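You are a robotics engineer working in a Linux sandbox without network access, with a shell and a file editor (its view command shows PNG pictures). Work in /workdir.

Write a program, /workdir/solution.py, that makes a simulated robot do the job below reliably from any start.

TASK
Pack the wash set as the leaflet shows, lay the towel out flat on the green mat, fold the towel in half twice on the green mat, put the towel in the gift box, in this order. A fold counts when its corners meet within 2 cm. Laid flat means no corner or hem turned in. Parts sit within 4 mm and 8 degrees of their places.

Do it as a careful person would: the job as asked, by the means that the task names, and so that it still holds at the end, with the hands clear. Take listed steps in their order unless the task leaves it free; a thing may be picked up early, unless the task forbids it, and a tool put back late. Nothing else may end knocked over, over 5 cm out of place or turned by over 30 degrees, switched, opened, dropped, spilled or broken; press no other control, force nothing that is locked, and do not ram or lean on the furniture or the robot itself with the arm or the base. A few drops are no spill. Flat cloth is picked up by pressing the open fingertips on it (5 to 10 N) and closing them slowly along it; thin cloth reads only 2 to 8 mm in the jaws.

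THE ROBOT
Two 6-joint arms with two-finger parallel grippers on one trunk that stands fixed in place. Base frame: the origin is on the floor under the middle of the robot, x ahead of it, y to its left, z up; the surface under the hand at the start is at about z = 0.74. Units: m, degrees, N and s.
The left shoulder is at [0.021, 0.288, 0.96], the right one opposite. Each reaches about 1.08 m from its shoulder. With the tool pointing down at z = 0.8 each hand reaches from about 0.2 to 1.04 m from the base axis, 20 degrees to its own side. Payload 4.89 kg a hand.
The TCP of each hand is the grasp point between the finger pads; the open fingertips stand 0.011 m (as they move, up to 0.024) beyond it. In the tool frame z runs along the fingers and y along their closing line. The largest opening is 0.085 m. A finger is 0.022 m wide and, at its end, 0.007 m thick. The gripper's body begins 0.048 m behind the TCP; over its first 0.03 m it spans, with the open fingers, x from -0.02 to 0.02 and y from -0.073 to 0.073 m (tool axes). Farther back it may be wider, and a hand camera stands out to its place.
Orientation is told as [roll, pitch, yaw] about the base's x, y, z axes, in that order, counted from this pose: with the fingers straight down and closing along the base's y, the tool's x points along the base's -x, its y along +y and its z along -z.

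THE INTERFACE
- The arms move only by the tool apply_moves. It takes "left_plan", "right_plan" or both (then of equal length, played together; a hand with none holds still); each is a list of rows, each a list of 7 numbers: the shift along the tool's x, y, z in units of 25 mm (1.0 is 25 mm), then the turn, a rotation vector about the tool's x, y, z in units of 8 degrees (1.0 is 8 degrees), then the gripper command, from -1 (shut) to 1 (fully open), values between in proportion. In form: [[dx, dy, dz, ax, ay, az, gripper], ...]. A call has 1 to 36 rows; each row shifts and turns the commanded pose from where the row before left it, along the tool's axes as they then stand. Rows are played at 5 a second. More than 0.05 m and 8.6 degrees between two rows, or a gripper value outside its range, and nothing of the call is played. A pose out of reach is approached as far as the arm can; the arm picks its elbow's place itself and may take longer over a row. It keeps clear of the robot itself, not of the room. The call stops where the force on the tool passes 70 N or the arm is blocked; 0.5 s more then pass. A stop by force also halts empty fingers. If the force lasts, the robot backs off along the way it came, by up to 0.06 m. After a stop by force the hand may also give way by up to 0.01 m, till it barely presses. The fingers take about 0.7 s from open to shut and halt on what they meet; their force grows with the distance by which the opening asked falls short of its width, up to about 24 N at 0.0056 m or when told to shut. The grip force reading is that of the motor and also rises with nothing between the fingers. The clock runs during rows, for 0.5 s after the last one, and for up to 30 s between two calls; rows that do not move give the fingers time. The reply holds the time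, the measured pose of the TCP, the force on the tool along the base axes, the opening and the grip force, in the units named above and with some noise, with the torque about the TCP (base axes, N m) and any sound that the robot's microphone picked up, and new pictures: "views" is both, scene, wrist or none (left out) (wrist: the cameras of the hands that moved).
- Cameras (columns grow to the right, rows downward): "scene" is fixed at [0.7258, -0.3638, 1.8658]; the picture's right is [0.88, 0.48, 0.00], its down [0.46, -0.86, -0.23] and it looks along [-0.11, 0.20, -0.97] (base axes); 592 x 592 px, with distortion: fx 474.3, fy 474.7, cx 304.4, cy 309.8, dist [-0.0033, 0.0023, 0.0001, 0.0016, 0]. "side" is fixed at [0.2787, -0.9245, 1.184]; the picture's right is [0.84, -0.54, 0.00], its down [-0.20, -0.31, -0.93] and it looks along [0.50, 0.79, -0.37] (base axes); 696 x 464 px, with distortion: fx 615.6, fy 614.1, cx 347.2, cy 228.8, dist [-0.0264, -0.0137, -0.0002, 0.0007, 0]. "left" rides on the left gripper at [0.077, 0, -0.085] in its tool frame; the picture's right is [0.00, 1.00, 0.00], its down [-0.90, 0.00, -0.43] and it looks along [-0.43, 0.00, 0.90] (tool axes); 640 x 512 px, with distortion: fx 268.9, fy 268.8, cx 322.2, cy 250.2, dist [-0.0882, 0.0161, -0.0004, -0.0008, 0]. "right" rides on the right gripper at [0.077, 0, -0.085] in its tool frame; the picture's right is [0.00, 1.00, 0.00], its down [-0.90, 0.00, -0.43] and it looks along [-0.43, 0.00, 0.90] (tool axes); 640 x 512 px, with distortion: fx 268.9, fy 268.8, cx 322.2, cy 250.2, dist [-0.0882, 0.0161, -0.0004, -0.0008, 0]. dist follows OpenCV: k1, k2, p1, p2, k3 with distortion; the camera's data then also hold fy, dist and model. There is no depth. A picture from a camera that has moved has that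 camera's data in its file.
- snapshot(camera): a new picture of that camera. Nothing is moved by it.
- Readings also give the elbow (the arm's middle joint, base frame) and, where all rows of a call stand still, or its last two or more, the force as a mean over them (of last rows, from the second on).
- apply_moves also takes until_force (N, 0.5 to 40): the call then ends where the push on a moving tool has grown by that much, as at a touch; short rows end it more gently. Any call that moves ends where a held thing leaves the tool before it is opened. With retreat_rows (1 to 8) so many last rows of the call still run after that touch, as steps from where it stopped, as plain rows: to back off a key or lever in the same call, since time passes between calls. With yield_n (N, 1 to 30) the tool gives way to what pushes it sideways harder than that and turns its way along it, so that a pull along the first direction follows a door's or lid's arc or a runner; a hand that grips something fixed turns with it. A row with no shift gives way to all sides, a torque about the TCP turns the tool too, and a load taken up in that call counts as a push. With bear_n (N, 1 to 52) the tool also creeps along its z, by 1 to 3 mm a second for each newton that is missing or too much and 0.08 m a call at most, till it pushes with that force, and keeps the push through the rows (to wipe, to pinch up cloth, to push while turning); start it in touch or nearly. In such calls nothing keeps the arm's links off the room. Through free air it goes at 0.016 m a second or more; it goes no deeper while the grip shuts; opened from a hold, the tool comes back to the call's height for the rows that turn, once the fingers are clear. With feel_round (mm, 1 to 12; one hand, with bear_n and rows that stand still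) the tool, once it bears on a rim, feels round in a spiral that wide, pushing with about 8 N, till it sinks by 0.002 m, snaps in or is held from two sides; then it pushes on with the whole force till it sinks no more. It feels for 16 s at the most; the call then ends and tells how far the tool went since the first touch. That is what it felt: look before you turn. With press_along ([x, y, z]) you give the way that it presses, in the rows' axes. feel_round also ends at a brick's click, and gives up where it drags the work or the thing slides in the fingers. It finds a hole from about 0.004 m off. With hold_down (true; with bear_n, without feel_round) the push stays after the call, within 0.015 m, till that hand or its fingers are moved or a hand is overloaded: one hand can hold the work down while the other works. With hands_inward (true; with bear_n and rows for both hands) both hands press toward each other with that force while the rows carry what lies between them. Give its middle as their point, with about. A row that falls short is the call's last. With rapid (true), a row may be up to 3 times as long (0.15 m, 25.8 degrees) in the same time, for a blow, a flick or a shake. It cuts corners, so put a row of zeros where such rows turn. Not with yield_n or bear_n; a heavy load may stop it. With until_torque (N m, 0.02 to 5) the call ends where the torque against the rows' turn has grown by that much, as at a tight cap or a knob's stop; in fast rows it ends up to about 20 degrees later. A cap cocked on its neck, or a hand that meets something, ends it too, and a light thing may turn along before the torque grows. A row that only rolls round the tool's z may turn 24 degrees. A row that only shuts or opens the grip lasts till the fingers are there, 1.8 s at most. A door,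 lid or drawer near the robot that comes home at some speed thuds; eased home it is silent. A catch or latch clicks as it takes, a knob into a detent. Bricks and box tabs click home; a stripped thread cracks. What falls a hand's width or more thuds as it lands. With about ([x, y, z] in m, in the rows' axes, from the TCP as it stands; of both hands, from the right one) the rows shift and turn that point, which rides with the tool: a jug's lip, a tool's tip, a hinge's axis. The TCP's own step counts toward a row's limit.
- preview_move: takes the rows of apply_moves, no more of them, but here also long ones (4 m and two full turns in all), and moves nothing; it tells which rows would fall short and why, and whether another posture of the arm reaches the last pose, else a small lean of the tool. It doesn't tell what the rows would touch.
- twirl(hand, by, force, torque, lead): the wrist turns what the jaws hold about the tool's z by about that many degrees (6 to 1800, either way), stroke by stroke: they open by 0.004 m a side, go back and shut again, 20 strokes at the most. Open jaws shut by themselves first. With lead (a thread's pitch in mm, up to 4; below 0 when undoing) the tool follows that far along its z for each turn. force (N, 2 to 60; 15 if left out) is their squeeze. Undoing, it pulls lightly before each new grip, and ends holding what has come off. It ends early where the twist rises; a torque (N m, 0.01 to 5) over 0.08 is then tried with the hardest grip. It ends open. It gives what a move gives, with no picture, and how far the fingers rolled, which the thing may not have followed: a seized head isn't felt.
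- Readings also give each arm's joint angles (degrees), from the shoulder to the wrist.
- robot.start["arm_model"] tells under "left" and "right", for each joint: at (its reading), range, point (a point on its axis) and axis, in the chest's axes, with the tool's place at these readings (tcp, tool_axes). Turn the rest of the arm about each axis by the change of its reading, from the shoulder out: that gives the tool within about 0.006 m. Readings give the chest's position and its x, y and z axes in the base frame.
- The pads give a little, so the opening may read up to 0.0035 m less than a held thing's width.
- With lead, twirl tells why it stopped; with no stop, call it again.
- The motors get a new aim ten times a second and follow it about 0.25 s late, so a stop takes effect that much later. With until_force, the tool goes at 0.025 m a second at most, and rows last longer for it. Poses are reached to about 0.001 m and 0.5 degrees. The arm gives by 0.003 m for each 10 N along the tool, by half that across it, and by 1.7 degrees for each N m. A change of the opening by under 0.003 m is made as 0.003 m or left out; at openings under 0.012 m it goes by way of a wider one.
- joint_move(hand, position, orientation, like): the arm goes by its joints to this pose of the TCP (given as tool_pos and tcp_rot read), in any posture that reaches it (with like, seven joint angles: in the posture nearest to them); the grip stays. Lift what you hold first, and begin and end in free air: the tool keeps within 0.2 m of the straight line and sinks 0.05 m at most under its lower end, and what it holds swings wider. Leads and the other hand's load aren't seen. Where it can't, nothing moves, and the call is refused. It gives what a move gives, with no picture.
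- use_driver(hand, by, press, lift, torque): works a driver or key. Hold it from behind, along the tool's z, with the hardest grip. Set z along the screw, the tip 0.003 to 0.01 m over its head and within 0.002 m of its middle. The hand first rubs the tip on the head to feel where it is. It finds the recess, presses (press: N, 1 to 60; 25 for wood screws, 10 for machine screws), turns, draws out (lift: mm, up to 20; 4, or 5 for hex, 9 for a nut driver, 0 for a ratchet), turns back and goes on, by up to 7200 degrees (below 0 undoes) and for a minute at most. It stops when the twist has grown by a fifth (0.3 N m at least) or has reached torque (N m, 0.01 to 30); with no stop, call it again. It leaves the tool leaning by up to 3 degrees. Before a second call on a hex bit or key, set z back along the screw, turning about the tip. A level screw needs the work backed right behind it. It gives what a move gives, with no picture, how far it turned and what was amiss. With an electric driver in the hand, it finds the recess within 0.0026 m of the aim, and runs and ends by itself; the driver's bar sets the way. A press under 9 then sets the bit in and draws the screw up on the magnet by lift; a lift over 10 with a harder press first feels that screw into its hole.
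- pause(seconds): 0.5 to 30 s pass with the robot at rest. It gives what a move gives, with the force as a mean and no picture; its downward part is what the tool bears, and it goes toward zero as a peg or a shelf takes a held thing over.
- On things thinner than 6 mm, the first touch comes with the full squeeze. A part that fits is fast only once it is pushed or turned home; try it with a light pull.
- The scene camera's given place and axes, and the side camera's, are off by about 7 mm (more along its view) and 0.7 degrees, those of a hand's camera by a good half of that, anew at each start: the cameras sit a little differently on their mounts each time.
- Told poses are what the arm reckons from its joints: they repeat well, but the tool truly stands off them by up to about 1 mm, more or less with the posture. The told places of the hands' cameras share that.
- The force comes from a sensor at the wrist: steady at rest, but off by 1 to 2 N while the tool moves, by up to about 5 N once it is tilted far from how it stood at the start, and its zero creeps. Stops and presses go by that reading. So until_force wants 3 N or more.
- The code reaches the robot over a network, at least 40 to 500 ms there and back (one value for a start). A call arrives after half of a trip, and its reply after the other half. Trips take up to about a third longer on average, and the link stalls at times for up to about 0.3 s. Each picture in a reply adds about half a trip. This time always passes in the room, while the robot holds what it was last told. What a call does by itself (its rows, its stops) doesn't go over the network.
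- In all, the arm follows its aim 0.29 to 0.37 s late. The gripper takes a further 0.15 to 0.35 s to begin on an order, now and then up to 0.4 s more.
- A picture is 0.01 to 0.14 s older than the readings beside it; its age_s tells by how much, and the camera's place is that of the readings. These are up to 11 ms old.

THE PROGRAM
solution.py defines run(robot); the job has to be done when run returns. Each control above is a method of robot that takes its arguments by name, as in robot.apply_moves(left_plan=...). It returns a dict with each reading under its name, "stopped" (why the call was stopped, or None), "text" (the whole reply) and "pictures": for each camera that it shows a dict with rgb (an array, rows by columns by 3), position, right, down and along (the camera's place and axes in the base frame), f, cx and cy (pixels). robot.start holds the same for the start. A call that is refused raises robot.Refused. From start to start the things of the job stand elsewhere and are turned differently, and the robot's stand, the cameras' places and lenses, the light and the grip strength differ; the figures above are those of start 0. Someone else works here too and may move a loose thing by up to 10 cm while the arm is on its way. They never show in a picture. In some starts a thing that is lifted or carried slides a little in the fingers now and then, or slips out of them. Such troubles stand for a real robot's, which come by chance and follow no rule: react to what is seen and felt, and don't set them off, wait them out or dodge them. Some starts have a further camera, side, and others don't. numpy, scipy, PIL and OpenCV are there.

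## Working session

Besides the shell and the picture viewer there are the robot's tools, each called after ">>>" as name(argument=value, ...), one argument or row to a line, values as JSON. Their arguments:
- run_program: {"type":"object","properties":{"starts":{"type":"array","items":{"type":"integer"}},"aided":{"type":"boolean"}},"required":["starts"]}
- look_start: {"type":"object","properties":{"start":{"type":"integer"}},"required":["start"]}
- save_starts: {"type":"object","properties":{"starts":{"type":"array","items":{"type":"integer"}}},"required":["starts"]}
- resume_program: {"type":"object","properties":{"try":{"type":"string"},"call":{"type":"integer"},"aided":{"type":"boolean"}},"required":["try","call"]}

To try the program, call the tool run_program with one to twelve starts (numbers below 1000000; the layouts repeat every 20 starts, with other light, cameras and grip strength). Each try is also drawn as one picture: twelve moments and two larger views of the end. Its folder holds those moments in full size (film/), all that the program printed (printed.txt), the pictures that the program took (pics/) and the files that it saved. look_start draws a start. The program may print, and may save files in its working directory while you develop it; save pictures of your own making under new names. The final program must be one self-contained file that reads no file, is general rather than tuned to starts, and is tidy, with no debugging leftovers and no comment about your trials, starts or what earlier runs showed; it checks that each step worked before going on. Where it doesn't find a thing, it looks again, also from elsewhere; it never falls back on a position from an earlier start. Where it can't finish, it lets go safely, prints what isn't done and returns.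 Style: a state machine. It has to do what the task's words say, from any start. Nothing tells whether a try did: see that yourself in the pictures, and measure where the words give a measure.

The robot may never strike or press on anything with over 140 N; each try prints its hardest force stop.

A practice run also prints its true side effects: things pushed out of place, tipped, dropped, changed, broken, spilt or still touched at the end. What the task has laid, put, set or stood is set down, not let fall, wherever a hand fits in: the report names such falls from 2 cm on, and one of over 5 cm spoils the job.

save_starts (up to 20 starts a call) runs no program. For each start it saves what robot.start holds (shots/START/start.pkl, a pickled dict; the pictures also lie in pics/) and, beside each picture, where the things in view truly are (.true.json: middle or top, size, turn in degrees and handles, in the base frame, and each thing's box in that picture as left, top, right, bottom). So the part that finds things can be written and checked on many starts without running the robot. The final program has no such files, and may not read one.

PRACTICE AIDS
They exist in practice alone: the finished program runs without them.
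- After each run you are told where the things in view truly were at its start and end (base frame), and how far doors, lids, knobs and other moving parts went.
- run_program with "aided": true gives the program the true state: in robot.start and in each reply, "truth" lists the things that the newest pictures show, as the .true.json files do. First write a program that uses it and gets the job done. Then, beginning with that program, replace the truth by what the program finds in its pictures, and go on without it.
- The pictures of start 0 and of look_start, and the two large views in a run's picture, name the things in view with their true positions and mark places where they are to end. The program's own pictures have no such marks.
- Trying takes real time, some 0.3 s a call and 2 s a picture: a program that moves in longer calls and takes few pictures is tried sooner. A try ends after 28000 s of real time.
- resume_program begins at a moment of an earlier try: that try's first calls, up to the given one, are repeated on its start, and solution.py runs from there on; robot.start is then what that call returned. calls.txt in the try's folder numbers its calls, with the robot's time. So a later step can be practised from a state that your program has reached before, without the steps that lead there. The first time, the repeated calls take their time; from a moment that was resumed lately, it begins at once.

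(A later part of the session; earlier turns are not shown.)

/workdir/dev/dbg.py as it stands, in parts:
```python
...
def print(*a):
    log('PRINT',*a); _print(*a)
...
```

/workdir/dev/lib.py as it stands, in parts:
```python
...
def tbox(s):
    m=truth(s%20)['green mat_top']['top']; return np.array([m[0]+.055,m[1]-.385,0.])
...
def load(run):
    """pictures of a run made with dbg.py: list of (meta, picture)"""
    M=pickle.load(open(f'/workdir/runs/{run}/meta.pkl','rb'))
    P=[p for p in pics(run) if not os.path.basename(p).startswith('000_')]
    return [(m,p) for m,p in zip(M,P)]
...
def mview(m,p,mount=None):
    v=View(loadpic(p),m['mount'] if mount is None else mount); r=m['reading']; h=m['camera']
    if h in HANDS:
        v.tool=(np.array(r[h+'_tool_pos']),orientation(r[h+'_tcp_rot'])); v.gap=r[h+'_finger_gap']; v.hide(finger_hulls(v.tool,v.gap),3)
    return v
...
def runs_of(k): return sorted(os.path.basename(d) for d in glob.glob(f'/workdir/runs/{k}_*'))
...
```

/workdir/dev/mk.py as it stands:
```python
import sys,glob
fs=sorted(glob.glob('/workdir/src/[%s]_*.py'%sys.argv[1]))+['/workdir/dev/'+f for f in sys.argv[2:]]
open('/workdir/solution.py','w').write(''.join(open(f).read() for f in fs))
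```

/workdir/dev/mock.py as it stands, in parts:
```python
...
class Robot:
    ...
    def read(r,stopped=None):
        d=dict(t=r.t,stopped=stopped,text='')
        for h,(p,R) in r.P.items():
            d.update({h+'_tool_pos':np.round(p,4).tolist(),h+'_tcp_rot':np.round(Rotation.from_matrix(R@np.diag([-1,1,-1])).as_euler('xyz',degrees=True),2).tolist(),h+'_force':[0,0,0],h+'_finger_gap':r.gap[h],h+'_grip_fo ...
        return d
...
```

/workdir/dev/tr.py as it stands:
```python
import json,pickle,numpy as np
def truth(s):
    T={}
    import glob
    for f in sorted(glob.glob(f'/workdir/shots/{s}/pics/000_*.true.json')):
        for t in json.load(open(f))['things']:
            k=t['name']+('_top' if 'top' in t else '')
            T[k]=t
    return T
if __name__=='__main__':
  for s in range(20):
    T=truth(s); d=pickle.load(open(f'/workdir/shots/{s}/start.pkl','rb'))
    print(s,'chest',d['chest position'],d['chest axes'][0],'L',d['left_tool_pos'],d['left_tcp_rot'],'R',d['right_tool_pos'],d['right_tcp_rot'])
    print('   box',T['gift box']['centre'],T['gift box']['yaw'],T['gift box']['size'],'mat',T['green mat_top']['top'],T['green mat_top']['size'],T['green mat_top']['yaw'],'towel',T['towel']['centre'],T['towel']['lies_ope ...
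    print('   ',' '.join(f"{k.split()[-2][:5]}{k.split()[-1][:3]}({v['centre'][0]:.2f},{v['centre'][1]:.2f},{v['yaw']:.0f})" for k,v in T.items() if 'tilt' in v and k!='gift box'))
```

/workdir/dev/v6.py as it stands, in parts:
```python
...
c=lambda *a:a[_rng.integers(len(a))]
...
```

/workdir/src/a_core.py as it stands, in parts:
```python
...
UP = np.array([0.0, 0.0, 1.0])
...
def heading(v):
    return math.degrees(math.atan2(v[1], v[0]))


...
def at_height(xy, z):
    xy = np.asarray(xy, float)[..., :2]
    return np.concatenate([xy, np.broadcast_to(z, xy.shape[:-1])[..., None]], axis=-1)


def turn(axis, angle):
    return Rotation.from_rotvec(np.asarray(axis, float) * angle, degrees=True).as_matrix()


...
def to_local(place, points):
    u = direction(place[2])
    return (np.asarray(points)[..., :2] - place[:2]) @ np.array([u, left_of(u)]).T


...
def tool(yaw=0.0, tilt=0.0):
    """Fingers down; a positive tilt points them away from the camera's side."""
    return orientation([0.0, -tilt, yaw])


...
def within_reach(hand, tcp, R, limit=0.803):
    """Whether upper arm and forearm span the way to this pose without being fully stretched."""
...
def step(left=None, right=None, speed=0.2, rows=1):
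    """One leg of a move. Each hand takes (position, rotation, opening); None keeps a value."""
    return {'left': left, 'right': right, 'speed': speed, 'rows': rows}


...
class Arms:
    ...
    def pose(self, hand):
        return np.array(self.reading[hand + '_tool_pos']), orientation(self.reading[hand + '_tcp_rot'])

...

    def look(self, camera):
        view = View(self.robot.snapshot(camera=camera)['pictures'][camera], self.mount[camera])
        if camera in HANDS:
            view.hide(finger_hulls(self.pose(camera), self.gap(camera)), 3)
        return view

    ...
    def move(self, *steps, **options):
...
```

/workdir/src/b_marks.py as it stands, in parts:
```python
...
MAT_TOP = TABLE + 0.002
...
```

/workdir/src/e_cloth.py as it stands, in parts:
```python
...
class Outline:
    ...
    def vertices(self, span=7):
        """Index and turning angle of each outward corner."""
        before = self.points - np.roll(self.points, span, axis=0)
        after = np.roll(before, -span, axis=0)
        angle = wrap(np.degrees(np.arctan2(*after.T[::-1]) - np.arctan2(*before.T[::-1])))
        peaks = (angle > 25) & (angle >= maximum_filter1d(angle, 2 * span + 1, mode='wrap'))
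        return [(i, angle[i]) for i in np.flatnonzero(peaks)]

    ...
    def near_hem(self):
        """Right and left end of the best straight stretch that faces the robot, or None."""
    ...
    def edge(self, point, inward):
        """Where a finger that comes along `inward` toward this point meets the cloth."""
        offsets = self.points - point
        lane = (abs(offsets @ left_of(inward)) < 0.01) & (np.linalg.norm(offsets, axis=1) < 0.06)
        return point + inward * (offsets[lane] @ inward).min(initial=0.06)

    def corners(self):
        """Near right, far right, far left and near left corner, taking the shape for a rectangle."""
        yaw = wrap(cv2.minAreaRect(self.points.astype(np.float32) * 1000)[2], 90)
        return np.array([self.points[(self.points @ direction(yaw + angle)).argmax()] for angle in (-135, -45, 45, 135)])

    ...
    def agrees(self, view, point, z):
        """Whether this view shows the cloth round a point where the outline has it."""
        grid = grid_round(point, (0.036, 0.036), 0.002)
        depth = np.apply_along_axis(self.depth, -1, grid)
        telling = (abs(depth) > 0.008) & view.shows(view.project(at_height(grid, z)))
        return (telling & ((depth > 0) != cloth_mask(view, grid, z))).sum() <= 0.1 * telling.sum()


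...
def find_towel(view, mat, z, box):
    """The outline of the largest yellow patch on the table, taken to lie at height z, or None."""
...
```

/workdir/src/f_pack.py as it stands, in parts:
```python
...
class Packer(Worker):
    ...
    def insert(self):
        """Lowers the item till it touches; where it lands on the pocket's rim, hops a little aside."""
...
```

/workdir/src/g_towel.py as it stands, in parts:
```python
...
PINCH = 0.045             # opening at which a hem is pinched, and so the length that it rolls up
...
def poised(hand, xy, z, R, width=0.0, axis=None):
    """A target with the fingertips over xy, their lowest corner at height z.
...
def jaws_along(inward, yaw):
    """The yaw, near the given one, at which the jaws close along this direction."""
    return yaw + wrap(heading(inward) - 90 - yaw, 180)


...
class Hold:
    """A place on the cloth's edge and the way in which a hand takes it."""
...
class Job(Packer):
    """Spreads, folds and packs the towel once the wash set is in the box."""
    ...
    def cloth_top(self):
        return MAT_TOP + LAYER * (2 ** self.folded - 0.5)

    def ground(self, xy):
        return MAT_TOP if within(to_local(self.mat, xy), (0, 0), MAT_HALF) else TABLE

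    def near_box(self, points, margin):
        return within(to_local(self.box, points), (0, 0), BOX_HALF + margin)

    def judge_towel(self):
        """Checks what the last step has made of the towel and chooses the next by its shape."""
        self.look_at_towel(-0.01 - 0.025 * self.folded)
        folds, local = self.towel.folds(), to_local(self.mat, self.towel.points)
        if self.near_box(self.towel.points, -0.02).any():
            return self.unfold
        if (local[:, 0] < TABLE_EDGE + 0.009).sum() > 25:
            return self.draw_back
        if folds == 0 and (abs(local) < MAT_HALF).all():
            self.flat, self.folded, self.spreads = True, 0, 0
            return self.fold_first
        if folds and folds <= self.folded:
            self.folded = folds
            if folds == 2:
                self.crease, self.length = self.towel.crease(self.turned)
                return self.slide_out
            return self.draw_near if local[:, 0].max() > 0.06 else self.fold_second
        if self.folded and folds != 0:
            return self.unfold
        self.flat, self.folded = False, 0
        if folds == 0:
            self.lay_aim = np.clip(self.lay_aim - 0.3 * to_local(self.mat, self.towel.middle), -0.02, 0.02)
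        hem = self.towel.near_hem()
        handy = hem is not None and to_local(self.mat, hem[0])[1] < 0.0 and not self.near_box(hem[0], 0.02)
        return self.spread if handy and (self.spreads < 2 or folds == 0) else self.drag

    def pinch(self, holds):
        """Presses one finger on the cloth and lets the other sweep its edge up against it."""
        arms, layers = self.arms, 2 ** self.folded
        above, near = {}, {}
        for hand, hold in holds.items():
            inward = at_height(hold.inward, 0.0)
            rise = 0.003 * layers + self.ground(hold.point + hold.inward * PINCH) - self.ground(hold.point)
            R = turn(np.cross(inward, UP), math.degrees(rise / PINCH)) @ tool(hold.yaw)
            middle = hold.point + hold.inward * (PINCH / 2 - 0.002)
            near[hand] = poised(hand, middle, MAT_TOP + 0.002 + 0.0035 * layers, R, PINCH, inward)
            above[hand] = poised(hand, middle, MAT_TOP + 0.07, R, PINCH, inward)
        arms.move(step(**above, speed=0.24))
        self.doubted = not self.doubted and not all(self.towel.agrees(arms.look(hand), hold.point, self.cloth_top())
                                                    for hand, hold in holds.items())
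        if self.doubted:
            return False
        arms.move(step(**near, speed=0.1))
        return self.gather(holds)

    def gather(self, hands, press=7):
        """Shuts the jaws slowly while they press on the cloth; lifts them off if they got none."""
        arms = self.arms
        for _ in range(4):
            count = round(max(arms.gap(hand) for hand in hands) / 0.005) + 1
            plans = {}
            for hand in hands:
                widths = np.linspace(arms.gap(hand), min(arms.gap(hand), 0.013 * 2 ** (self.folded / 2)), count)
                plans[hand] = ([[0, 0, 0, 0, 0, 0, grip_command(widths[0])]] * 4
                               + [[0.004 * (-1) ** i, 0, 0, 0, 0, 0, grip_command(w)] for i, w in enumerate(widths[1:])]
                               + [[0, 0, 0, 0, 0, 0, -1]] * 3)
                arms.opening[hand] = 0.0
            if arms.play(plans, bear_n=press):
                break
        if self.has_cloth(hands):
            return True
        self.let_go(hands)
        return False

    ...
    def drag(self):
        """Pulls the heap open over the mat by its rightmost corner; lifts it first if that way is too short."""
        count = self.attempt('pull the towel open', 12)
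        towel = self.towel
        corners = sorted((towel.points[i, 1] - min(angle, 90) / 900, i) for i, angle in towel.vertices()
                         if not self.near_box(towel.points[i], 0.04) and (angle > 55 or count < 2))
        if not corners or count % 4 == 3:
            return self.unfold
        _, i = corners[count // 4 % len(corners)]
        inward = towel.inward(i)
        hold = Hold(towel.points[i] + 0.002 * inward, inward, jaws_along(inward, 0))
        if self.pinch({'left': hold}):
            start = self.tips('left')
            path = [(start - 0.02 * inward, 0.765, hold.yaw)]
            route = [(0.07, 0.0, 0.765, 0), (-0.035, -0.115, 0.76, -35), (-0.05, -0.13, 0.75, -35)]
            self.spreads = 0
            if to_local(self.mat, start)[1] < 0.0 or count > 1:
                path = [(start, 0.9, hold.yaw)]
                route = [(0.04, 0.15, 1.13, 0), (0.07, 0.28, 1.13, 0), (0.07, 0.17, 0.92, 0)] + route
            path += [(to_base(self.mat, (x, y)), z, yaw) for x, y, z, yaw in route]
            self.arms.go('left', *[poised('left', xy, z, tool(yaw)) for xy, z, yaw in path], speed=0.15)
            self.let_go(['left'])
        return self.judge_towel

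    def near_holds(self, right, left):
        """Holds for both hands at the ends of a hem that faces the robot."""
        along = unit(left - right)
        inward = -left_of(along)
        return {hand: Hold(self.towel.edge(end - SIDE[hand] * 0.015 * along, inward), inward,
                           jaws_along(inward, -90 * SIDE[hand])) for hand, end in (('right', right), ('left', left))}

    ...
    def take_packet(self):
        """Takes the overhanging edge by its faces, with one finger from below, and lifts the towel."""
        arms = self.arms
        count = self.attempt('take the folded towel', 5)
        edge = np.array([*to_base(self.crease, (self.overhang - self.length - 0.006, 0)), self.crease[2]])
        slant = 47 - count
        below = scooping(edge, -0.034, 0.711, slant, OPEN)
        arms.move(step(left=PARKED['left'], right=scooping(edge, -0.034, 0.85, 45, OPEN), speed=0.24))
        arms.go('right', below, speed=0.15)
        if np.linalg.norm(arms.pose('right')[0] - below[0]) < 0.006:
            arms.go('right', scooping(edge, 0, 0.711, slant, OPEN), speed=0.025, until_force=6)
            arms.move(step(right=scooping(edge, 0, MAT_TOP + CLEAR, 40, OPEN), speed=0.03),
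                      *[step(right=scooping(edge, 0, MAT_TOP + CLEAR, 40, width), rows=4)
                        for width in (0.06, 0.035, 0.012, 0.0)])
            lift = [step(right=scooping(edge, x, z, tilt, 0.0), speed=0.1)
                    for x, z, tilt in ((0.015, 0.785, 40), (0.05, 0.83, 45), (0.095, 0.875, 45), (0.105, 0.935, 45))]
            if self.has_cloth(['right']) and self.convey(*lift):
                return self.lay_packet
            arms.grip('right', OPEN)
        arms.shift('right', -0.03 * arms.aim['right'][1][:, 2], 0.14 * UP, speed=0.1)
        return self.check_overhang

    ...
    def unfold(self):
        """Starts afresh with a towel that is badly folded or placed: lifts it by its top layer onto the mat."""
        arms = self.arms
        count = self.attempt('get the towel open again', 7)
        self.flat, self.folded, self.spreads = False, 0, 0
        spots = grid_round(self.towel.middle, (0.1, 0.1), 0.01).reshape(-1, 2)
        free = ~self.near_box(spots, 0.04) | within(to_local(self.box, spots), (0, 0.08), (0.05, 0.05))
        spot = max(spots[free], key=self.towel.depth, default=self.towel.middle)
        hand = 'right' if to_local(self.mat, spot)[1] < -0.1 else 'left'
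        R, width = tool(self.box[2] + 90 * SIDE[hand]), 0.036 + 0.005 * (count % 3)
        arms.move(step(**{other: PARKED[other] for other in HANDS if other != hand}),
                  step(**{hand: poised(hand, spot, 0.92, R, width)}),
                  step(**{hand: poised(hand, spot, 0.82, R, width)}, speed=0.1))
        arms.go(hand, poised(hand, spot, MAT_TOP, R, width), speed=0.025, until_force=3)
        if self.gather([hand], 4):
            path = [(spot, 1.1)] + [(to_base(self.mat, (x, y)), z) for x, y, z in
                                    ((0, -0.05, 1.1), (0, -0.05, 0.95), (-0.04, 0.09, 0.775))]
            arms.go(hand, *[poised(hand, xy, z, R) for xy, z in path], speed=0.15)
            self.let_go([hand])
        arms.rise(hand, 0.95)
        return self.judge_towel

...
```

```bash
cd /workdir; python3 - <<'E'
p='src/g_towel.py'; s=open(p).read()
def rep(a,b,n=1):
    global s
    assert s.count(a)==n,(a,s.count(a)); s=s.replace(a,b)
a=s.index("    def pinch(self, holds):"); b=s.index("    def gather(")
s=s[:a]+'''    def over(self, hand, hold, z):
        """The target with one finger over the cloth and the other, lower, just beside its edge."""
        inward = at_height(hold.inward, 0.0)
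        rise = 0.003 * 2 ** self.folded + self.ground(hold.point + hold.inward * PINCH) - self.ground(hold.point)
        R = turn(np.cross(inward, UP), math.degrees(rise / PINCH)) @ tool(hold.yaw)
        return poised(hand, hold.point + hold.inward * (PINCH / 2 - 0.002), z, R, PINCH, inward)

    def handy(self, holds):
        """Whether the hands reach these holds and have room there beside the box."""
        targets = {hand: self.over(hand, hold, MAT_TOP + 0.07) for hand, hold in holds.items()}
        return all(within_reach(hand, p, R) and R[2, 2] < -0.85 and not self.near_box(holds[hand].point, 0.038)
                   for hand, (p, R, _) in targets.items())

    def pinch(self, holds):
        """Presses one finger on the cloth and lets the other sweep its edge up against it."""
        arms = self.arms
        above, near = ({hand: self.over(hand, hold, MAT_TOP + z) for hand, hold in holds.items()}
                       for z in (0.07, 0.002 + 0.0035 * 2 ** self.folded))
        arms.move(step(**above, speed=0.24))
        self.doubted = not self.doubted and not all(self.towel.agrees(arms.look(hand), hold.point, self.cloth_top())
                                                    for hand, hold in holds.items())
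        if self.doubted or not arms.arrived(above):
            return False
        arms.move(step(**near, speed=0.1))
        return self.gather(holds)

'''+s[b:]
rep("""        handy = hem is not None and to_local(self.mat, hem[0])[1] < 0.0 and not self.near_box(hem[0], 0.02)
""","""        handy = hem and to_local(self.mat, hem[0])[1] < 0.0 and self.handy(self.near_holds(*hem))
""")
rep("""        corners = sorted((towel.points[i, 1] - min(angle, 90) / 900, i) for i, angle in towel.vertices()
                         if not self.near_box(towel.points[i], 0.04) and (angle > 55 or count < 2))
        if not corners or count % 4 == 3:
            return self.unfold
        _, i = corners[count // 4 % len(corners)]
        inward = towel.inward(i)
        hold = Hold(towel.points[i] + 0.002 * inward, inward, jaws_along(inward, 0))
        if self.pinch({'left': hold}):
""","""        corners = sorted(towel.vertices(), key=lambda corner: towel.points[corner[0], 1] - min(corner[1], 90) / 900)
        holds = [Hold(towel.points[i] + 0.002 * towel.inward(i), towel.inward(i), jaws_along(towel.inward(i), 0))
                 for i, angle in corners if angle > 55 or count < 2]
        holds = [hold for hold in holds if self.handy({'left': hold})]
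        if not holds or count % 4 == 3:
            return self.unfold
        hold = holds[count // 4 % len(holds)]
        if self.pinch({'left': hold}):
""")
rep("path = [(start - 0.02 * inward, 0.765, hold.yaw)]","path = [(start - 0.02 * hold.inward, 0.765, hold.yaw)]")
rep("((0, -0.05, 1.1), (0, -0.05, 0.95), (-0.04, 0.09, 0.775))]","((-0.06, -0.02, 1.1), (-0.06, -0.02, 0.95), (-0.09, 0.12, 0.775))]")
open(p,'w').write(s)
p='src/a_core.py'; s=open(p).read()
rep('''    def look(self, camera):''','''    def arrived(self, targets, slack=0.006):
        """Whether the hands stand at these targets; a call ends unannounced at a row that is out of reach."""
        return all(np.linalg.norm(self.pose(hand)[0] - target[0]) < slack for hand, target in targets.items())

    def look(self, camera):''')
open(p,'w').write(s)
p='src/g_towel.py'; s=open(p).read()
rep("if np.linalg.norm(arms.pose('right')[0] - below[0]) < 0.006:","if arms.arrived({'right': below}):")
open(p,'w').write(s)
E
cat > /tmp/h.py <<'E'
import sys; sys.path.insert(0,'/workdir/dev')
from lib import *
# would the first drag / spread / folds of earlier runs have passed handy()?
for r in runs_of('018')+runs_of('015'):
    s=int(r.split('start')[1]); j=Job.__new__(Job); j.mat=np.array([*truth(s%20)['green mat_top']['top'][:2],0]); j.box=tbox(s); j.folded=0
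    L=[(m,p) for m,p in load(r) if m['camera']=='left' and m['reading']['left_tool_pos'][2]>1.02 and m['tag'] in('Tfind_mat','Tdrag')]
    out=[]
    for m,p in L[-0:][2:5]:
        if not m['mount'].any(): continue
        t=j.towel=find_towel(mview(m,p),j.mat,j.cloth_top(),j.box)
        if not t: continue
        if m['tag']=='Tfind_mat':
            i=sorted(t.vertices(), key=lambda c: t.points[c[0], 1] - min(c[1], 90) / 900)[0][0]; h=Hold(t.points[i],t.inward(i),jaws_along(t.inward(i),0))
            out.append(('drag',bool(j.handy({'left':h})),round(np.degrees(np.arccos(-j.over('left',h,.812)[1][2,2])))))
        else:
            hem=t.near_hem(); out.append(('hem',hem and bool(j.handy(j.near_holds(*hem)))))
    print(r,out[:2])
E
cd dev; python3 /tmp/h.py
```

```text
018_start0 [('drag', True, 4), ('hem', True)]
018_start1 [('drag', True, 4), ('hem', True)]
018_start10 [('drag', True, 1), ('hem', True)]
018_start12 [('drag', True, 4), ('hem', True)]
018_start14 [('drag', True, 1), ('hem', True)]
018_start16 [('drag', True, 4), ('hem', True)]
018_start17 [('drag', True, 4), ('hem', True)]
018_start2 [('drag', True, 1), ('hem', True)]
018_start5 [('drag', True, 1), ('hem', True)]
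018_start7 [('drag', True, 1), ('hem', True)]
018_start8 [('drag', True, 4), ('hem', False)]
018_start9 [('drag', True, 1), ('hem', True)]
015_start1 [('drag', True, 4), ('hem', True)]
015_start12 [('drag', True, 4), ('hem', True)]
015_start14 [('drag', True, 1), ('hem', True)]
015_start15 [('drag', True, 1), ('hem', True)]
015_start17 [('drag', True, 4), ('hem', True)]
015_start2 []
015_start22 [('drag', True, 1), ('hem', True)]
015_start3 [('drag', True, 4), ('hem', True)]
015_start58 [('drag', True, 4), ('hem', True)]
015_start6 [('drag', True, 4), ('hem', True)]
015_start8 [('drag', True, 4), ('hem', False)]
015_start9 [('drag', True, 1), ('hem', True)]
```

```bash
cd /workdir/dev; cat > /tmp/h.py <<'E'
import sys; sys.path.insert(0,'/workdir/dev')
from lib import *
for r in runs_of('018')+runs_of('015')+runs_of('017'):
    s=int(r.split('start')[1]); j=Job.__new__(Job); j.mat=np.array([*truth(s%20)['green mat_top']['top'][:2],0]); j.box=tbox(s); j.folded=0
    L=[(m,p) for m,p in load(r) if m['camera']=='left' and m['reading']['left_tool_pos'][2]>1.02 and m['tag'] in('Tdrag',)]
    for m,p in L[:1]:
        t=j.towel=find_towel(mview(m,p),j.mat,j.cloth_top(),j.box); hem=t.near_hem()
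        if not hem: print(r,None); continue
        H=j.near_holds(*hem); o=[]
        for h in H:
            q=j.over(h,H[h],.812); q2=j.over(h,H[h],.75); o.append((h,np.round(to_local(j.mat,H[h].point),3).tolist(),round(heading(H[h].inward)),round(np.degrees(np.arccos(-q[1][2,2]))),round(np.degrees(np.arccos(-q2[1][2,2]))),bool(within_reach(h,*q[:2]))))
        print(r,j.mat[:2],o)
E
python3 /tmp/h.py; grep -m3 -A4 "STATE spread" ../runs/018_start8/log.txt | cut -c1-250 | head -6
```

```text
018_start0 [0.77  0.105] [('right', [-0.064, -0.147], 18, 4, 4, True), ('left', [-0.147, 0.103], 18, 4, 4, True)]
018_start1 [0.72  0.105] [('right', [-0.055, 0.15], 6, 6, 4, True), ('left', [-0.081, 0.354], 6, 4, 4, True)]
018_start10 [0.67  0.005] [('right', [-0.067, -0.142], 18, 4, 4, True), ('left', [-0.129, 0.067], 18, 4, 4, True)]
018_start12 [0.67  0.055] [('right', [-0.065, -0.147], 25, 4, 4, True), ('left', [-0.147, 0.042], 25, 4, 4, True)]
018_start14 [0.82  0.005] [('right', [-0.058, -0.138], 18, 4, 4, True), ('left', [-0.121, 0.06], 18, 4, 4, True)]
018_start16 [0.67  0.105] [('right', [-0.022, 0.141], 25, 4, 4, True), ('left', [-0.106, 0.325], 25, 4, 4, True)]
018_start17 [0.82  0.205] [('right', [-0.066, -0.146], 21, 4, 4, True), ('left', [-0.152, 0.101], 21, 4, 4, True)]
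018_start2 [0.82  0.155] [('right', [-0.118, 0.167], -4, 26, 24, True), ('left', [-0.103, 0.38], -4, 4, 4, True)]
018_start5 [0.82  0.105] [('right', [-0.024, -0.093], 35, 4, 4, True), ('left', [-0.134, 0.078], 35, 4, 4, True)]
018_start7 [0.77  0.205] [('right', [-0.065, -0.142], 21, 4, 4, True), ('left', [-0.138, 0.059], 21, 4, 4, True)]
018_start8 [0.87  0.055] [('right', [-0.01, 0.109], 18, 50, 50, False), ('left', [-0.073, 0.32], 18, 4, 4, True)]
018_start9 [0.77  0.055] [('right', [-0.064, -0.146], 25, 4, 4, True), ('left', [-0.152, 0.05], 25, 4, 4, True)]
015_start1 [0.72  0.105] [('right', [0.011, -0.063], 34, 4, 4, True), ('left', [-0.103, 0.113], 34, 4, 4, True)]
015_start12 [0.67  0.055] [('right', [-0.066, -0.147], 25, 4, 4, True), ('left', [-0.148, 0.042], 25, 4, 4, True)]
015_start14 [0.82  0.005] [('right', [-0.054, 0.169], 5, 13, 9, True), ('left', [-0.069, 0.369], 5, 4, 4, True)]
015_start15 [0.87  0.055] [('right', [-0.027, -0.102], 37, 4, 4, True), ('left', [-0.153, 0.071], 37, 4, 4, True)]
015_start17 [0.82  0.205] [('right', [-0.061, -0.141], 21, 4, 4, True), ('left', [-0.15, 0.105], 21, 4, 4, True)]
015_start22 [0.82  0.155] [('right', [-0.115, 0.169], -3, 28, 26, True), ('left', [-0.102, 0.38], -3, 4, 4, True)]
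015_start3 [0.67  0.205] [('right', [-0.062, -0.141], 33, 4, 4, True), ('left', [-0.169, 0.032], 33, 4, 4, True)]
015_start58 [0.72  0.105] [('right', [-0.069, -0.146], 19, 4, 4, True), ('left', [-0.132, 0.051], 19, 4, 4, True)]
015_start6 [0.87  0.205] [('right', [-0.063, -0.143], 32, 4, 4, True), ('left', [-0.167, 0.025], 32, 4, 4, True)]
015_start8 [0.87  0.055] [('right', [0.002, 0.088], 23, 50, 50, False), ('left', [-0.08, 0.293], 23, 4, 4, True)]
015_start9 [0.77  0.055] [('right', [-0.017, -0.09], 35, 4, 4, True), ('left', [-0.141, 0.095], 35, 4, 4, True)]
017_start3 [0.67  0.205] [('right', [-0.075, 0.064], 36, 4, 4, True), ('left', [-0.19, 0.231], 36, 4, 4, True)]
017_start6 [0.87  0.205] [('right', [-0.062, -0.144], 30, 4, 4, True), ('left', [-0.157, 0.032], 30, 4, 4, True)]
STATE spread None
  [pinch] t=81.0/189 l p=[0.7582, 0.1659, 0.8358] r=[3.8, 0.0, -75.1] F=[0.1, 0.3, 0.4] gap=0.0452 gf=0.1 r p=[0.8184, -0.088, 0.8358] r=[-3.8, 0.0, 104.9] F=[0.0, 0.1, 0.3] gap=0.0448 gf=0.1 
   towel [[1.028, 0.214, 0.748], [0.96, 0.122, 0.745], [0.811, -0.106, 0.745], [0.736, 0.175, 0.745]] 0.68
  look 15 right Tspread
    agrees True
--
```

```bash
cd /workdir; python3 dev/mk.py a-g; python3 -c "import ast;ast.parse(open('solution.py').read())"
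python3 - <<'E'
import ast,builtins
src=open('/workdir/solution.py').read(); t=ast.parse(src)
defined=set(dir(builtins))
for n in ast.walk(t):
    if isinstance(n,(ast.FunctionDef,ast.ClassDef)): defined.add(n.name)
    if isinstance(n,ast.Name) and isinstance(n.ctx,ast.Store): defined.add(n.id)
    if isinstance(n,ast.arg): defined.add(n.arg)
    if isinstance(n,ast.alias): defined.add((n.asname or n.name).split('.')[0])
    if isinstance(n,ast.ExceptHandler) and n.name: defined.add(n.name)
print({n.id for n in ast.walk(t) if isinstance(n,ast.Name) and isinstance(n.ctx,ast.Load)}-defined)
E
```

```text
set()
```

>>> run_program(
  starts=[101,106,112],
)

```text
start 101: the program ran to its end; ended at 464 s after 205 calls; force stops 0; side effects: none; picture: runs/019_start101/film.png
truly, at the start (base frame, m): tooth mug middle [0.572, -0.392, 0.785], turned -103.0 degrees; shampoo bottle middle [0.54, -0.22, 0.786], turned 53.0 degrees; shower gel bottle middle [0.577, -0.323, 0.786], turned 8.0 degrees; toothpaste tube middle [0.601, -0.193, 0.793], turned -7.0 degrees; travel toothbrush middle [0.633, -0.353, 0.797], turned -88.0 degrees; guest soap middle [0.609, -0.511, 0.773], turned 16.0 degrees; floss pack middle [0.622, -0.27, 0.769], turned -4.0 degrees; towel middle [0.742, 0.375, 0.758], its own corners [[0.744, 0.464, 0.744], [0.793, 0.35, 0.742], [0.681, 0.243, 0.745], [0.665, 0.439, 0.744]], 37% lying open; green mat top [0.72, 0.105, 0.742], turned -90.0 degrees; gift box top [0.775, -0.218, 0.744], turned -90.0 degrees; gift box middle [0.775, -0.28, 0.76], turned -90.0 degrees; leaflet middle [1.06, -0.121, 0.873], turned -79.0 degrees
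truly, at the end (base frame, m): tooth mug middle [0.843, -0.358, 0.789], turned -143.0 degrees; shampoo bottle middle [0.844, -0.422, 0.79], turned 53.0 degrees; shower gel bottle middle [0.767, -0.424, 0.79], turned 9.0 degrees; toothpaste tube middle [0.767, -0.341, 0.797], turned -90.0 degrees; travel toothbrush middle [0.767, -0.382, 0.801], turned -90.0 degrees; guest soap middle [0.701, -0.357, 0.777], turned 90.0 degrees; floss pack middle [0.7, -0.418, 0.773], turned -90.0 degrees; towel middle [0.773, -0.214, 0.757], its own corners [[0.699, -0.283, 0.76], [0.7, -0.279, 0.751], [0.705, -0.286, 0.747], [0.71, -0.286, 0.763]], 26% lying open; green mat top [0.72, 0.105, 0.742], turned -90.0 degrees; gift box top [0.775, -0.218, 0.744], turned -90.0 degrees
The wash set and the folded towel are in the gift box.

start 106: the program ran to its end; ended at 494 s after 226 calls; force stops 0; side effects: none; picture: runs/019_start106/film.png
truly, at the start (base frame, m): tooth mug middle [0.733, -0.352, 0.785], turned -85.0 degrees; shampoo bottle middle [0.695, -0.163, 0.786], turned 81.0 degrees; shower gel bottle middle [0.674, -0.274, 0.786], turned -60.0 degrees; toothpaste tube middle [0.71, -0.028, 0.793], turned 147.0 degrees; travel toothbrush middle [0.778, -0.254, 0.797], turned -75.0 degrees; guest soap middle [0.717, -0.218, 0.773], turned 161.0 degrees; floss pack middle [0.769, -0.111, 0.769], turned 48.0 degrees; towel middle [0.81, 0.483, 0.758], its own corners [[0.809, 0.573, 0.744], [0.863, 0.461, 0.743], [0.746, 0.35, 0.745], [0.732, 0.545, 0.744]], 37% lying open; green mat top [0.87, 0.205, 0.742], turned -90.0 degrees; gift box top [0.925, -0.118, 0.744], turned -90.0 degrees
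truly, at the end (base frame, m): tooth mug middle [0.993, -0.258, 0.789], turned -45.0 degrees; shampoo bottle middle [0.992, -0.322, 0.79], turned 121.0 degrees; shower gel bottle middle [0.917, -0.325, 0.79], turned -61.0 degrees; toothpaste tube middle [0.917, -0.242, 0.797], turned -90.0 degrees; travel toothbrush middle [0.917, -0.282, 0.801], turned -90.0 degrees; guest soap middle [0.851, -0.256, 0.777], turned 90.0 degrees; floss pack middle [0.851, -0.319, 0.773], turned 90.0 degrees; towel middle [0.926, -0.116, 0.756], its own corners [[0.848, -0.181, 0.757], [0.852, -0.184, 0.752], [0.857, -0.183, 0.747], [0.863, -0.188, 0.764]], 26% lying open; green mat top [0.87, 0.205, 0.742], turned -90.0 degrees; gift box top [0.925, -0.118, 0.744], turned -90.0 degrees
The wash set and the folded towel are in the gift box.

start 112: the program ran to its end; ended at 400 s after 167 calls; force stops 0; side effects: none; picture: runs/019_start112/film.png
truly, at the start (base frame, m): tooth mug middle [0.515, -0.485, 0.785], turned 53.0 degrees; shampoo bottle middle [0.541, -0.285, 0.786], turned 13.0 degrees; shower gel bottle middle [0.53, -0.218, 0.786], turned -157.0 degrees; toothpaste tube middle [0.645, -0.541, 0.793], turned -22.0 degrees; travel toothbrush middle [0.561, -0.347, 0.797], turned -106.0 degrees; guest soap middle [0.539, -0.415, 0.773], turned 179.0 degrees; floss pack middle [0.51, -0.347, 0.769], turned -149.0 degrees; towel middle [0.652, 0.308, 0.758], its own corners [[0.646, 0.398, 0.744], [0.705, 0.29, 0.742], [0.589, 0.169, 0.745], [0.57, 0.365, 0.744]], 37% lying open; green mat top [0.67, 0.055, 0.742], turned -90.0 degrees; gift box top [0.725, -0.268, 0.744], turned -90.0 degrees; gift box middle [0.725, -0.33, 0.76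], turned -90.0 degrees; leaflet middle [1.009, -0.246, 0.873], turned -104.0 degrees
truly, at the end (base frame, m): tooth mug middle [0.793, -0.409, 0.789], turned 12.0 degrees; shampoo bottle middle [0.794, -0.473, 0.79], turned 44.0 degrees; shower gel bottle middle [0.523, -0.263, 0.756], turned 173.0 degrees; toothpaste tube middle [0.717, -0.391, 0.797], turned -90.0 degrees; travel toothbrush middle [0.717, -0.431, 0.801], turned -90.0 degrees; guest soap middle [0.539, -0.415, 0.773], turned 179.0 degrees; floss pack middle [0.51, -0.347, 0.769], turned -149.0 degrees; towel middle [0.652, 0.308, 0.758], its own corners [[0.646, 0.398, 0.744], [0.705, 0.29, 0.742], [0.589, 0.169, 0.745], [0.57, 0.365, 0.744]], 37% lying open; green mat top [0.67, 0.055, 0.742], turned -90.0 degrees; gift box top [0.725, -0.268, 0.744], turned -90.0 degrees
Stopped: could not find the wash set. Not done: pack the shower gel, pack the floss, pack the soap, lay the towel flat, fold the towel twice, put the towel in the gift box.
```

View /workdir/runs/019_start112/film.png

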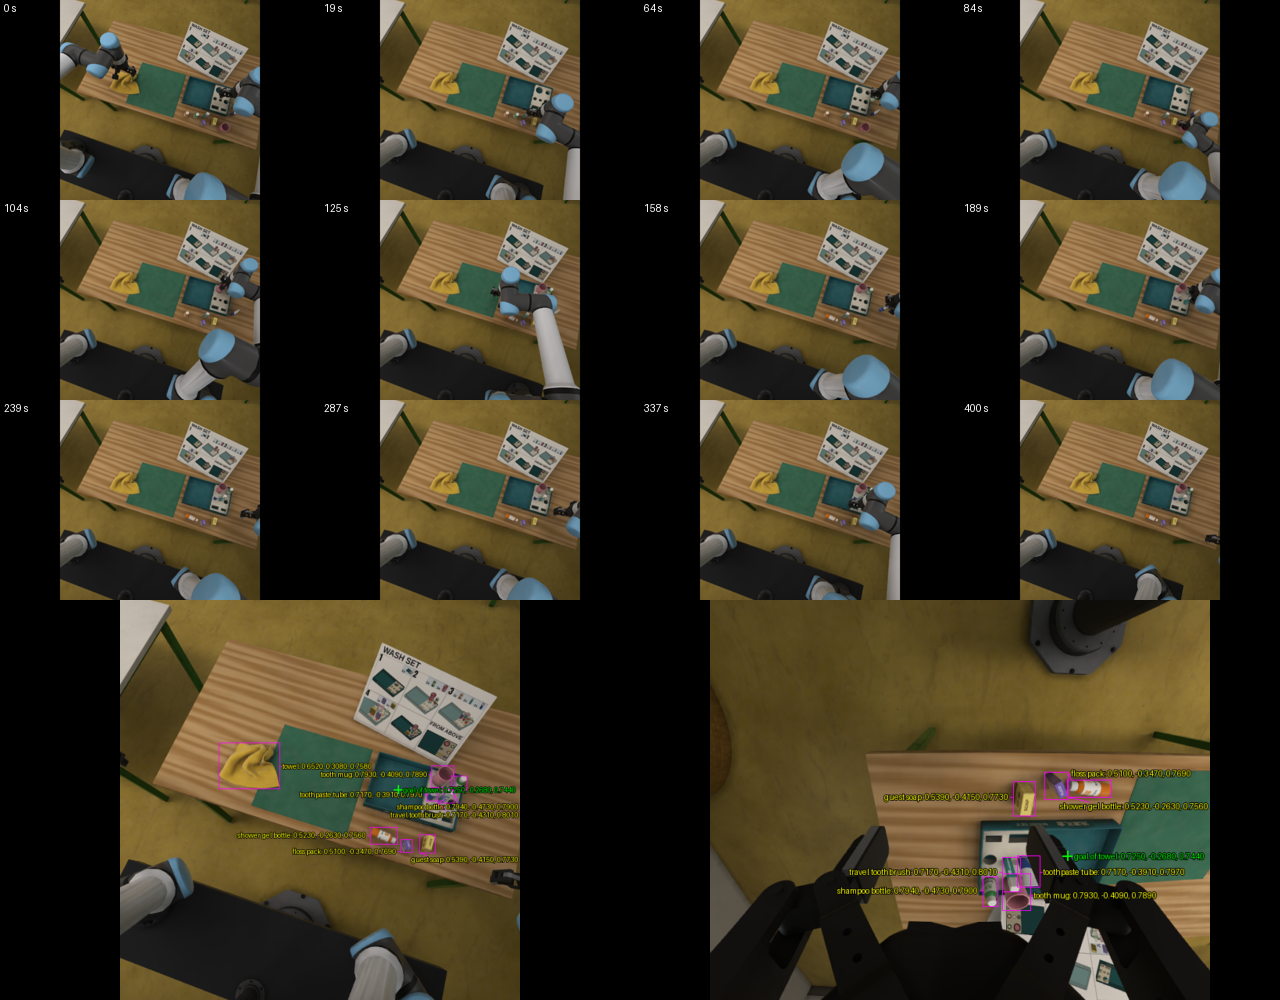

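```bash
cd /workdir/runs/019_start112; ls; ls pics | wc -l; sed -n 30,75p calls.txt | cut -c1-200; cat /workdir/dev/t9.py; cat /workdir/dev/cam.py
```

```text
calls.txt
film
film.png
pics
printed.txt
solution.py
134
30 76.4 s apply_moves
31 78.5 s apply_moves
32 78.6 s snapshot
33 80.1 s apply_moves
34 84.0 s apply_moves
35 86.0 s apply_moves
36 88.1 s apply_moves
37 90.1 s apply_moves
38 90.2 s snapshot
39 92.2 s apply_moves
40 92.4 s snapshot
41 94.6 s apply_moves
42 97.3 s apply_moves
43 99.2 s apply_moves
44 100.6 s apply_moves
45 100.8 s snapshot
46 102.3 s apply_moves
47 103.8 s apply_moves
48 106.3 s apply_moves
49 106.5 s snapshot
50 108.2 s apply_moves
51 112.9 s apply_moves
52 115.4 s apply_moves
53 117.2 s apply_moves
54 118.8 s apply_moves
55 121.3 s apply_moves
56 121.5 s snapshot
57 123.2 s apply_moves
58 123.3 s snapshot
59 125.1 s apply_moves
60 125.2 s snapshot
61 149.8 s apply_moves
62 150.0 s snapshot
63 151.4 s apply_moves
64 154.4 s apply_moves
65 156.4 s apply_moves
66 158.5 s apply_moves
67 160.9 s apply_moves
68 161.1 s snapshot
69 163.2 s apply_moves
70 163.4 s snapshot
71 165.4 s apply_moves
72 168.2 s apply_moves
73 170.1 s apply_moves
74 171.4 s apply_moves
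75 171.5 s snapshot
from lib import *
def wh(L):
    cal=[(m,p) for m,p in L if m['tag'].startswith('calibrate')]
    mount=[m for m,p in L if m['tag'].startswith('survey')][0]['mount']
    return mount,cal
for r in runs_of(sys.argv[1]):
    L=load(r); mount,cal=wh(L); s=int(r.split('start')[1]); box=tbox(s)
    v=View(loadpic(cal[2][1]),mount)
    white=chroma(np.median(v.plan(v.rgb,to_base(box,grid_round((0.025,-0.11),(0.006,0.04),0.002)),INSERT_TOP),axis=(0,1)))
    S=[(m,p) for m,p in L if m['tag'].startswith('survey')][:3]; V=[mview(m,p) for m,p in S]
    spots=to_base(box,grid_round((-0.06,0.02),(0.21,0.33),0.006)); out=[]; t=time.time()
    for n in ITEMS:
        pose,merit=Finder(ITEMS[n],V,white).standing(spots); T=ttp(S[-1][0],n)
        out.append(f"{n[:7]} {1000*np.linalg.norm(pose[0][:2]-T[:2]):.1f} {0 if ITEMS[n].is_round else wrap(place_of(pose)[2]-T[2],180):.0f} {merit:.2f}")
    print(r[4:],' | '.join(out),round(time.time()-t))
import numpy as np,cv2,pickle,json
def proj(c,P):
    P=np.asarray(P,float); d=P-np.array(c['position'])
    x=d@np.array(c['right']);y=d@np.array(c['down']);z=d@np.array(c['along'])
    x=x/z;y=y/z;k1,k2,p1,p2,k3=c['dist'];r2=x*x+y*y;q=1+k1*r2+k2*r2*r2+k3*r2**3
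    return np.stack([c['f']*(x*q+2*p1*x*y+p2*(r2+2*x*x))+c['cx'],c['fy']*(y*q+p1*(r2+2*y*y)+2*p2*x*y)+c['cy']],-1)
def ortho(c,x0,x1,y0,y1,z,res):
    xs=np.arange(x1,x0,-res);ys=np.arange(y1,y0,-res)
    X,Y=np.meshgrid(xs,ys,indexing='ij')
    uv=proj(c,np.stack([X,Y,np.full_like(X,z)],-1)).astype(np.float32)
    return cv2.remap(c['rgb'],uv[...,0],uv[...,1],cv2.INTER_CUBIC)
def start(s): return pickle.load(open(f'/workdir/shots/{s}/start.pkl','rb'))
def loadpic(p):
    c=json.load(open(p+'.json')); c['rgb']=cv2.imread(p+'.png')[:,:,::-1].copy(); return c
def grid(ims,n):
    H=max(i.shape[0] for i in ims);W=max(i.shape[1] for i in ims)
    ims=[cv2.copyMakeBorder(i,0,H-i.shape[0],0,W-i.shape[1],0) for i in ims]
    while len(ims)%n: ims.append(np.zeros_like(ims[0]))
    return np.vstack([np.hstack(ims[i:i+n]) for i in range(0,len(ims),n)])
def save(n,im): cv2.imwrite('/workdir/v/'+n+'.png',np.ascontiguousarray(im[:,:,::-1]))
import glob,os,re
def pics(run,cam='*'): return [p[:-4] for p in sorted(glob.glob(f'/workdir/runs/{run}/pics/*_{cam}.png'))]
def label(im,t):
    im=np.ascontiguousarray(im); cv2.putText(im,str(t),(4,18),0,.6,(255,255,255),2); return im
```

```bash
cd /workdir/runs; for r in 009_start58 015_start2 015_start6 015_start58; do echo == $r; grep -B7 -A1 "STATE lost" $r/log.txt | grep -v "STATE\|plan_grasp" | cut -c1-330; done; grep -h "plan_grasp" 015_start2/log.txt | head -8 | cut -c1-150
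```

```text
== 009_start58
  [take] t=47.6/126 r p=[0.5585, -0.1697, 0.8998] r=[0.0, 0.0, -0.1] F=[0.0, -0.1, 0.3] gap=0.0428 gf=0.0 
  [take] t=52.3/132 r p=[0.5583, -0.1697, 0.8084] r=[0.0, 0.1, -0.1] F=[-0.2, -0.2, 0.8] gap=0.0428 gf=0.1 
  [take] t=54.1/134 r p=[0.5583, -0.1697, 0.8085] r=[0.0, 0.1, -0.1] F=[-0.2, -0.3, 1.5] gap=0.0319 gf=19.5 
  [carry] t=55.5/136 r p=[0.5581, -0.1696, 0.8844] r=[0.0, 0.0, -0.1] F=[-0.2, -0.4, -0.5] gap=0.0229 gf=0.0 stopped in row 4 (right hand): the held thing left the tool; the commanded pose is now the measured one
  [lost] t=57.3/138 r p=[0.5581, -0.1696, 0.8848] r=[0.0, 0.0, -0.1] F=[0.0, -0.5, -0.5] gap=0.0428 gf=0.0 
== 015_start2
  [take] t=60.1/233 r p=[0.667, -0.0652, 0.9001] r=[0.1, 0.1, 0.3] F=[0.3, 0.5, 0.4] gap=0.0432 gf=0.1 
  [take] t=64.8/237 r p=[0.667, -0.0649, 0.8094] r=[0.1, 0.1, 0.3] F=[0.1, 0.1, 0.5] gap=0.0432 gf=0.1 
  [take] t=67.6/240 r p=[0.667, -0.065, 0.8095] r=[0.1, 0.1, 0.3] F=[0.2, 0.3, 0.5] gap=0.0317 gf=31.9 
  [carry] t=70.0/242 r p=[0.6671, -0.0652, 0.9365] r=[0.1, 0.0, 0.3] F=[0.4, 0.2, -0.3] gap=0.0209 gf=0.0 stopped in row 6 (right hand): the held thing left the tool; the commanded pose is now the measured one
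  [lost] t=71.9/245 r p=[0.6671, -0.0652, 0.9366] r=[0.1, 0.0, 0.3] F=[0.4, 0.4, -0.3] gap=0.0428 gf=0.1 
--
  [take] t=178.8/407 r p=[0.6589, -0.2285, 0.9003] r=[-0.1, 0.2, -9.9] F=[0.6, -0.4, 0.4] gap=0.0436 gf=0.0 
  [take] t=183.5/410 r p=[0.6584, -0.2285, 0.8092] r=[-0.1, 0.3, -10.0] F=[0.4, 0.3, 0.4] gap=0.0436 gf=0.0 
  [take] t=185.5/412 r p=[0.6584, -0.2285, 0.8095] r=[-0.1, 0.2, -10.0] F=[0.4, 0.3, 0.9] gap=0.0317 gf=26.5 
  [carry] t=187.4/414 r p=[0.6589, -0.2284, 0.9217] r=[-0.1, 0.2, -10.0] F=[0.5, 0.4, -0.1] gap=0.0223 gf=0.0 stopped in row 6 (right hand): the held thing left the tool; the commanded pose is now the measured one
  [lost] t=189.6/415 r p=[0.6588, -0.2284, 0.9219] r=[-0.1, 0.2, -10.0] F=[0.6, 0.6, 0.1] gap=0.0436 gf=0.1 
== 015_start6
  [take] t=126.3/313 r p=[0.673, -0.2746, 0.9004] r=[0.1, 0.0, 0.1] F=[0.1, -0.1, 0.3] gap=0.0428 gf=0.0 
  [take] t=131.1/316 r p=[0.6731, -0.2746, 0.8094] r=[0.1, 0.1, 0.1] F=[-0.1, -0.2, 0.6] gap=0.0428 gf=0.1 
  [take] t=133.7/318 r p=[0.6732, -0.2746, 0.8097] r=[0.2, 0.0, 0.1] F=[-0.4, -0.4, 0.4] gap=0.0316 gf=43.5 
  [carry] t=135.3/320 r p=[0.673, -0.2746, 0.9014] r=[0.1, 0.3, 0.1] F=[-0.1, 0.0, 0.3] gap=0.0237 gf=0.1 stopped in row 5 (right hand): the held thing left the tool; the commanded pose is now the measured one
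  [lost] t=137.3/321 r p=[0.673, -0.2746, 0.9013] r=[0.1, 0.4, 0.1] F=[0.1, -0.1, 0.0] gap=0.0436 gf=0.0 
== 015_start58
  [take] t=56.0/208 r p=[0.5589, -0.1704, 0.8998] r=[0.3, -0.2, -0.1] F=[0.2, 0.0, 0.7] gap=0.0428 gf=0.0 
  [take] t=60.6/212 r p=[0.5593, -0.17, 0.8091] r=[0.3, -0.2, -0.1] F=[0.1, -0.5, 0.2] gap=0.0428 gf=0.0 
  [take] t=62.5/215 r p=[0.5592, -0.17, 0.8091] r=[0.3, -0.2, -0.1] F=[0.1, -0.1, 0.8] gap=0.0319 gf=19.9 
  [carry] t=64.0/216 r p=[0.5592, -0.17, 0.9007] r=[0.1, -0.1, -0.1] F=[-0.2, 0.3, -0.6] gap=0.0229 gf=0.1 stopped in row 5 (right hand): the held thing left the tool; the commanded pose is now the measured one
  [lost] t=65.9/218 r p=[0.5591, -0.17, 0.9011] r=[0.1, 0.0, -0.1] F=[0.1, 0.1, -0.4] gap=0.0428 gf=0.1 
    plan_grasp Grasp(width=0.032, height=0.046, tilt=0, pick_yaw=0, put_yaw=0)
    plan_grasp Grasp(width=0.032, height=0.046, tilt=0, pick_yaw=0, put_yaw=0)
    plan_grasp Grasp(width=0.032, height=0.046, tilt=0, pick_yaw=0, put_yaw=0)
    plan_grasp Grasp(width=0.032, height=0.046, tilt=0, pick_yaw=0, put_yaw=0)
    plan_grasp Grasp(width=0.058, height=0.066, tilt=0, pick_yaw=0, put_yaw=-40)
    plan_grasp Grasp(width=0.058, height=0.066, tilt=0, pick_yaw=0, put_yaw=-40)
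    plan_grasp Grasp(width=0.032, height=0.046, tilt=0, pick_yaw=-20, put_yaw=0)
    plan_grasp Grasp(width=0.032, height=0.046, tilt=0, pick_yaw=-10, put_yaw=0)
```

```bash
cd /workdir
cat dev/ik.py; grep -h -o "right hand out of reach.*" runs/018_start12/texts.txt | head -2; grep -n "STATE survey" runs/015_start2/log.txt | head -5; grep -c . runs/015_start2/calls.txt; awk '$2>185 && $2<200' runs/015_start2/calls.txt
```

```text
from lib import *
M=pickle.load(open('/workdir/shots/0/start.pkl','rb'))['arm_model']
def fk(h,q,pts=False):
    m=M[h]; p=np.array(m['tcp']); R=np.array(m['tool_axes']).T; P=np.array(m['point'])
    for i in (6,5,4,3,1,0):
        Q=turn(m['axis'][i],q[i]-m['at'][i]); c=np.array(m['point'][i]); p=c+Q@(p-c); R=Q@R; P[i:]=c+(P[i:]-c)@Q.T
    return (p+.96*UP,R)+((P+.96*UP,) if pts else ())
def ik(h,p,R,q0):
    def f(q): a,B=fk(h,q); return np.r_[(a-p)*1000,rotation_vector(B.T@R),1e-3*(q-q0)]
    r=least_squares(f,np.array(q0,float)); return r.x,r.cost
if __name__=='__main__':
    def clampose(x,y,z,tilt,w,yaw=-90):
        R=turn((0,-1,0),tilt)@tool(yaw); up=R[:,1]*np.sign(R[:,1]@[1,0,1]); return tcp_for(np.array([x,y,z])+up*w/2,R,w),R
    for yaw in(-90,90):
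      for mx,my in((.67,.205),(.67,.005),(.87,.205),(.87,.005)):
        q=np.array(M['right']['at'])
        for k in (.3,.6,1): q,c=ik('right',*clampose(mx-.295,my-.06,.71,60*k,.085,yaw*k),q)
        print(yaw,mx,my,np.round(q),round(c,2),np.round(fk('right',q,True)[2][4:],2).tolist())
        q,c=ik('right',*clampose(mx+.005,my-.32,.765,40,.01,yaw),q); print('     box',np.round(q),round(c,2),np.round(fk('right',q,True)[2][4:],2).tolist())
    q=np.array(M['left']['at'])
    for y in(-60,-120,-180): q,c=ik('left',np.array([.795,.13,.78]),tool(y),q)
    print(np.round(q))
right hand out of reach, approached as far as the arm can: row 5 (row 5: the arm would meet the robot's body; short by 0.008 m and 0.0 degrees)
right hand out of reach, approached as far as the arm can: row 5 (row 5: the arm would meet the robot's body; short by 0.003 m and 0.0 degrees)
16:STATE survey None
48:STATE survey shampoo
150:STATE survey shower gel
240:STATE survey toothbrush
254:STATE survey toothbrush
180
65 185.5 s apply_moves
66 187.4 s apply_moves
67 189.6 s apply_moves
68 192.5 s apply_moves
69 192.9 s snapshot
70 195.6 s apply_moves
71 195.9 s snapshot
72 198.0 s apply_moves
73 198.3 s snapshot
```

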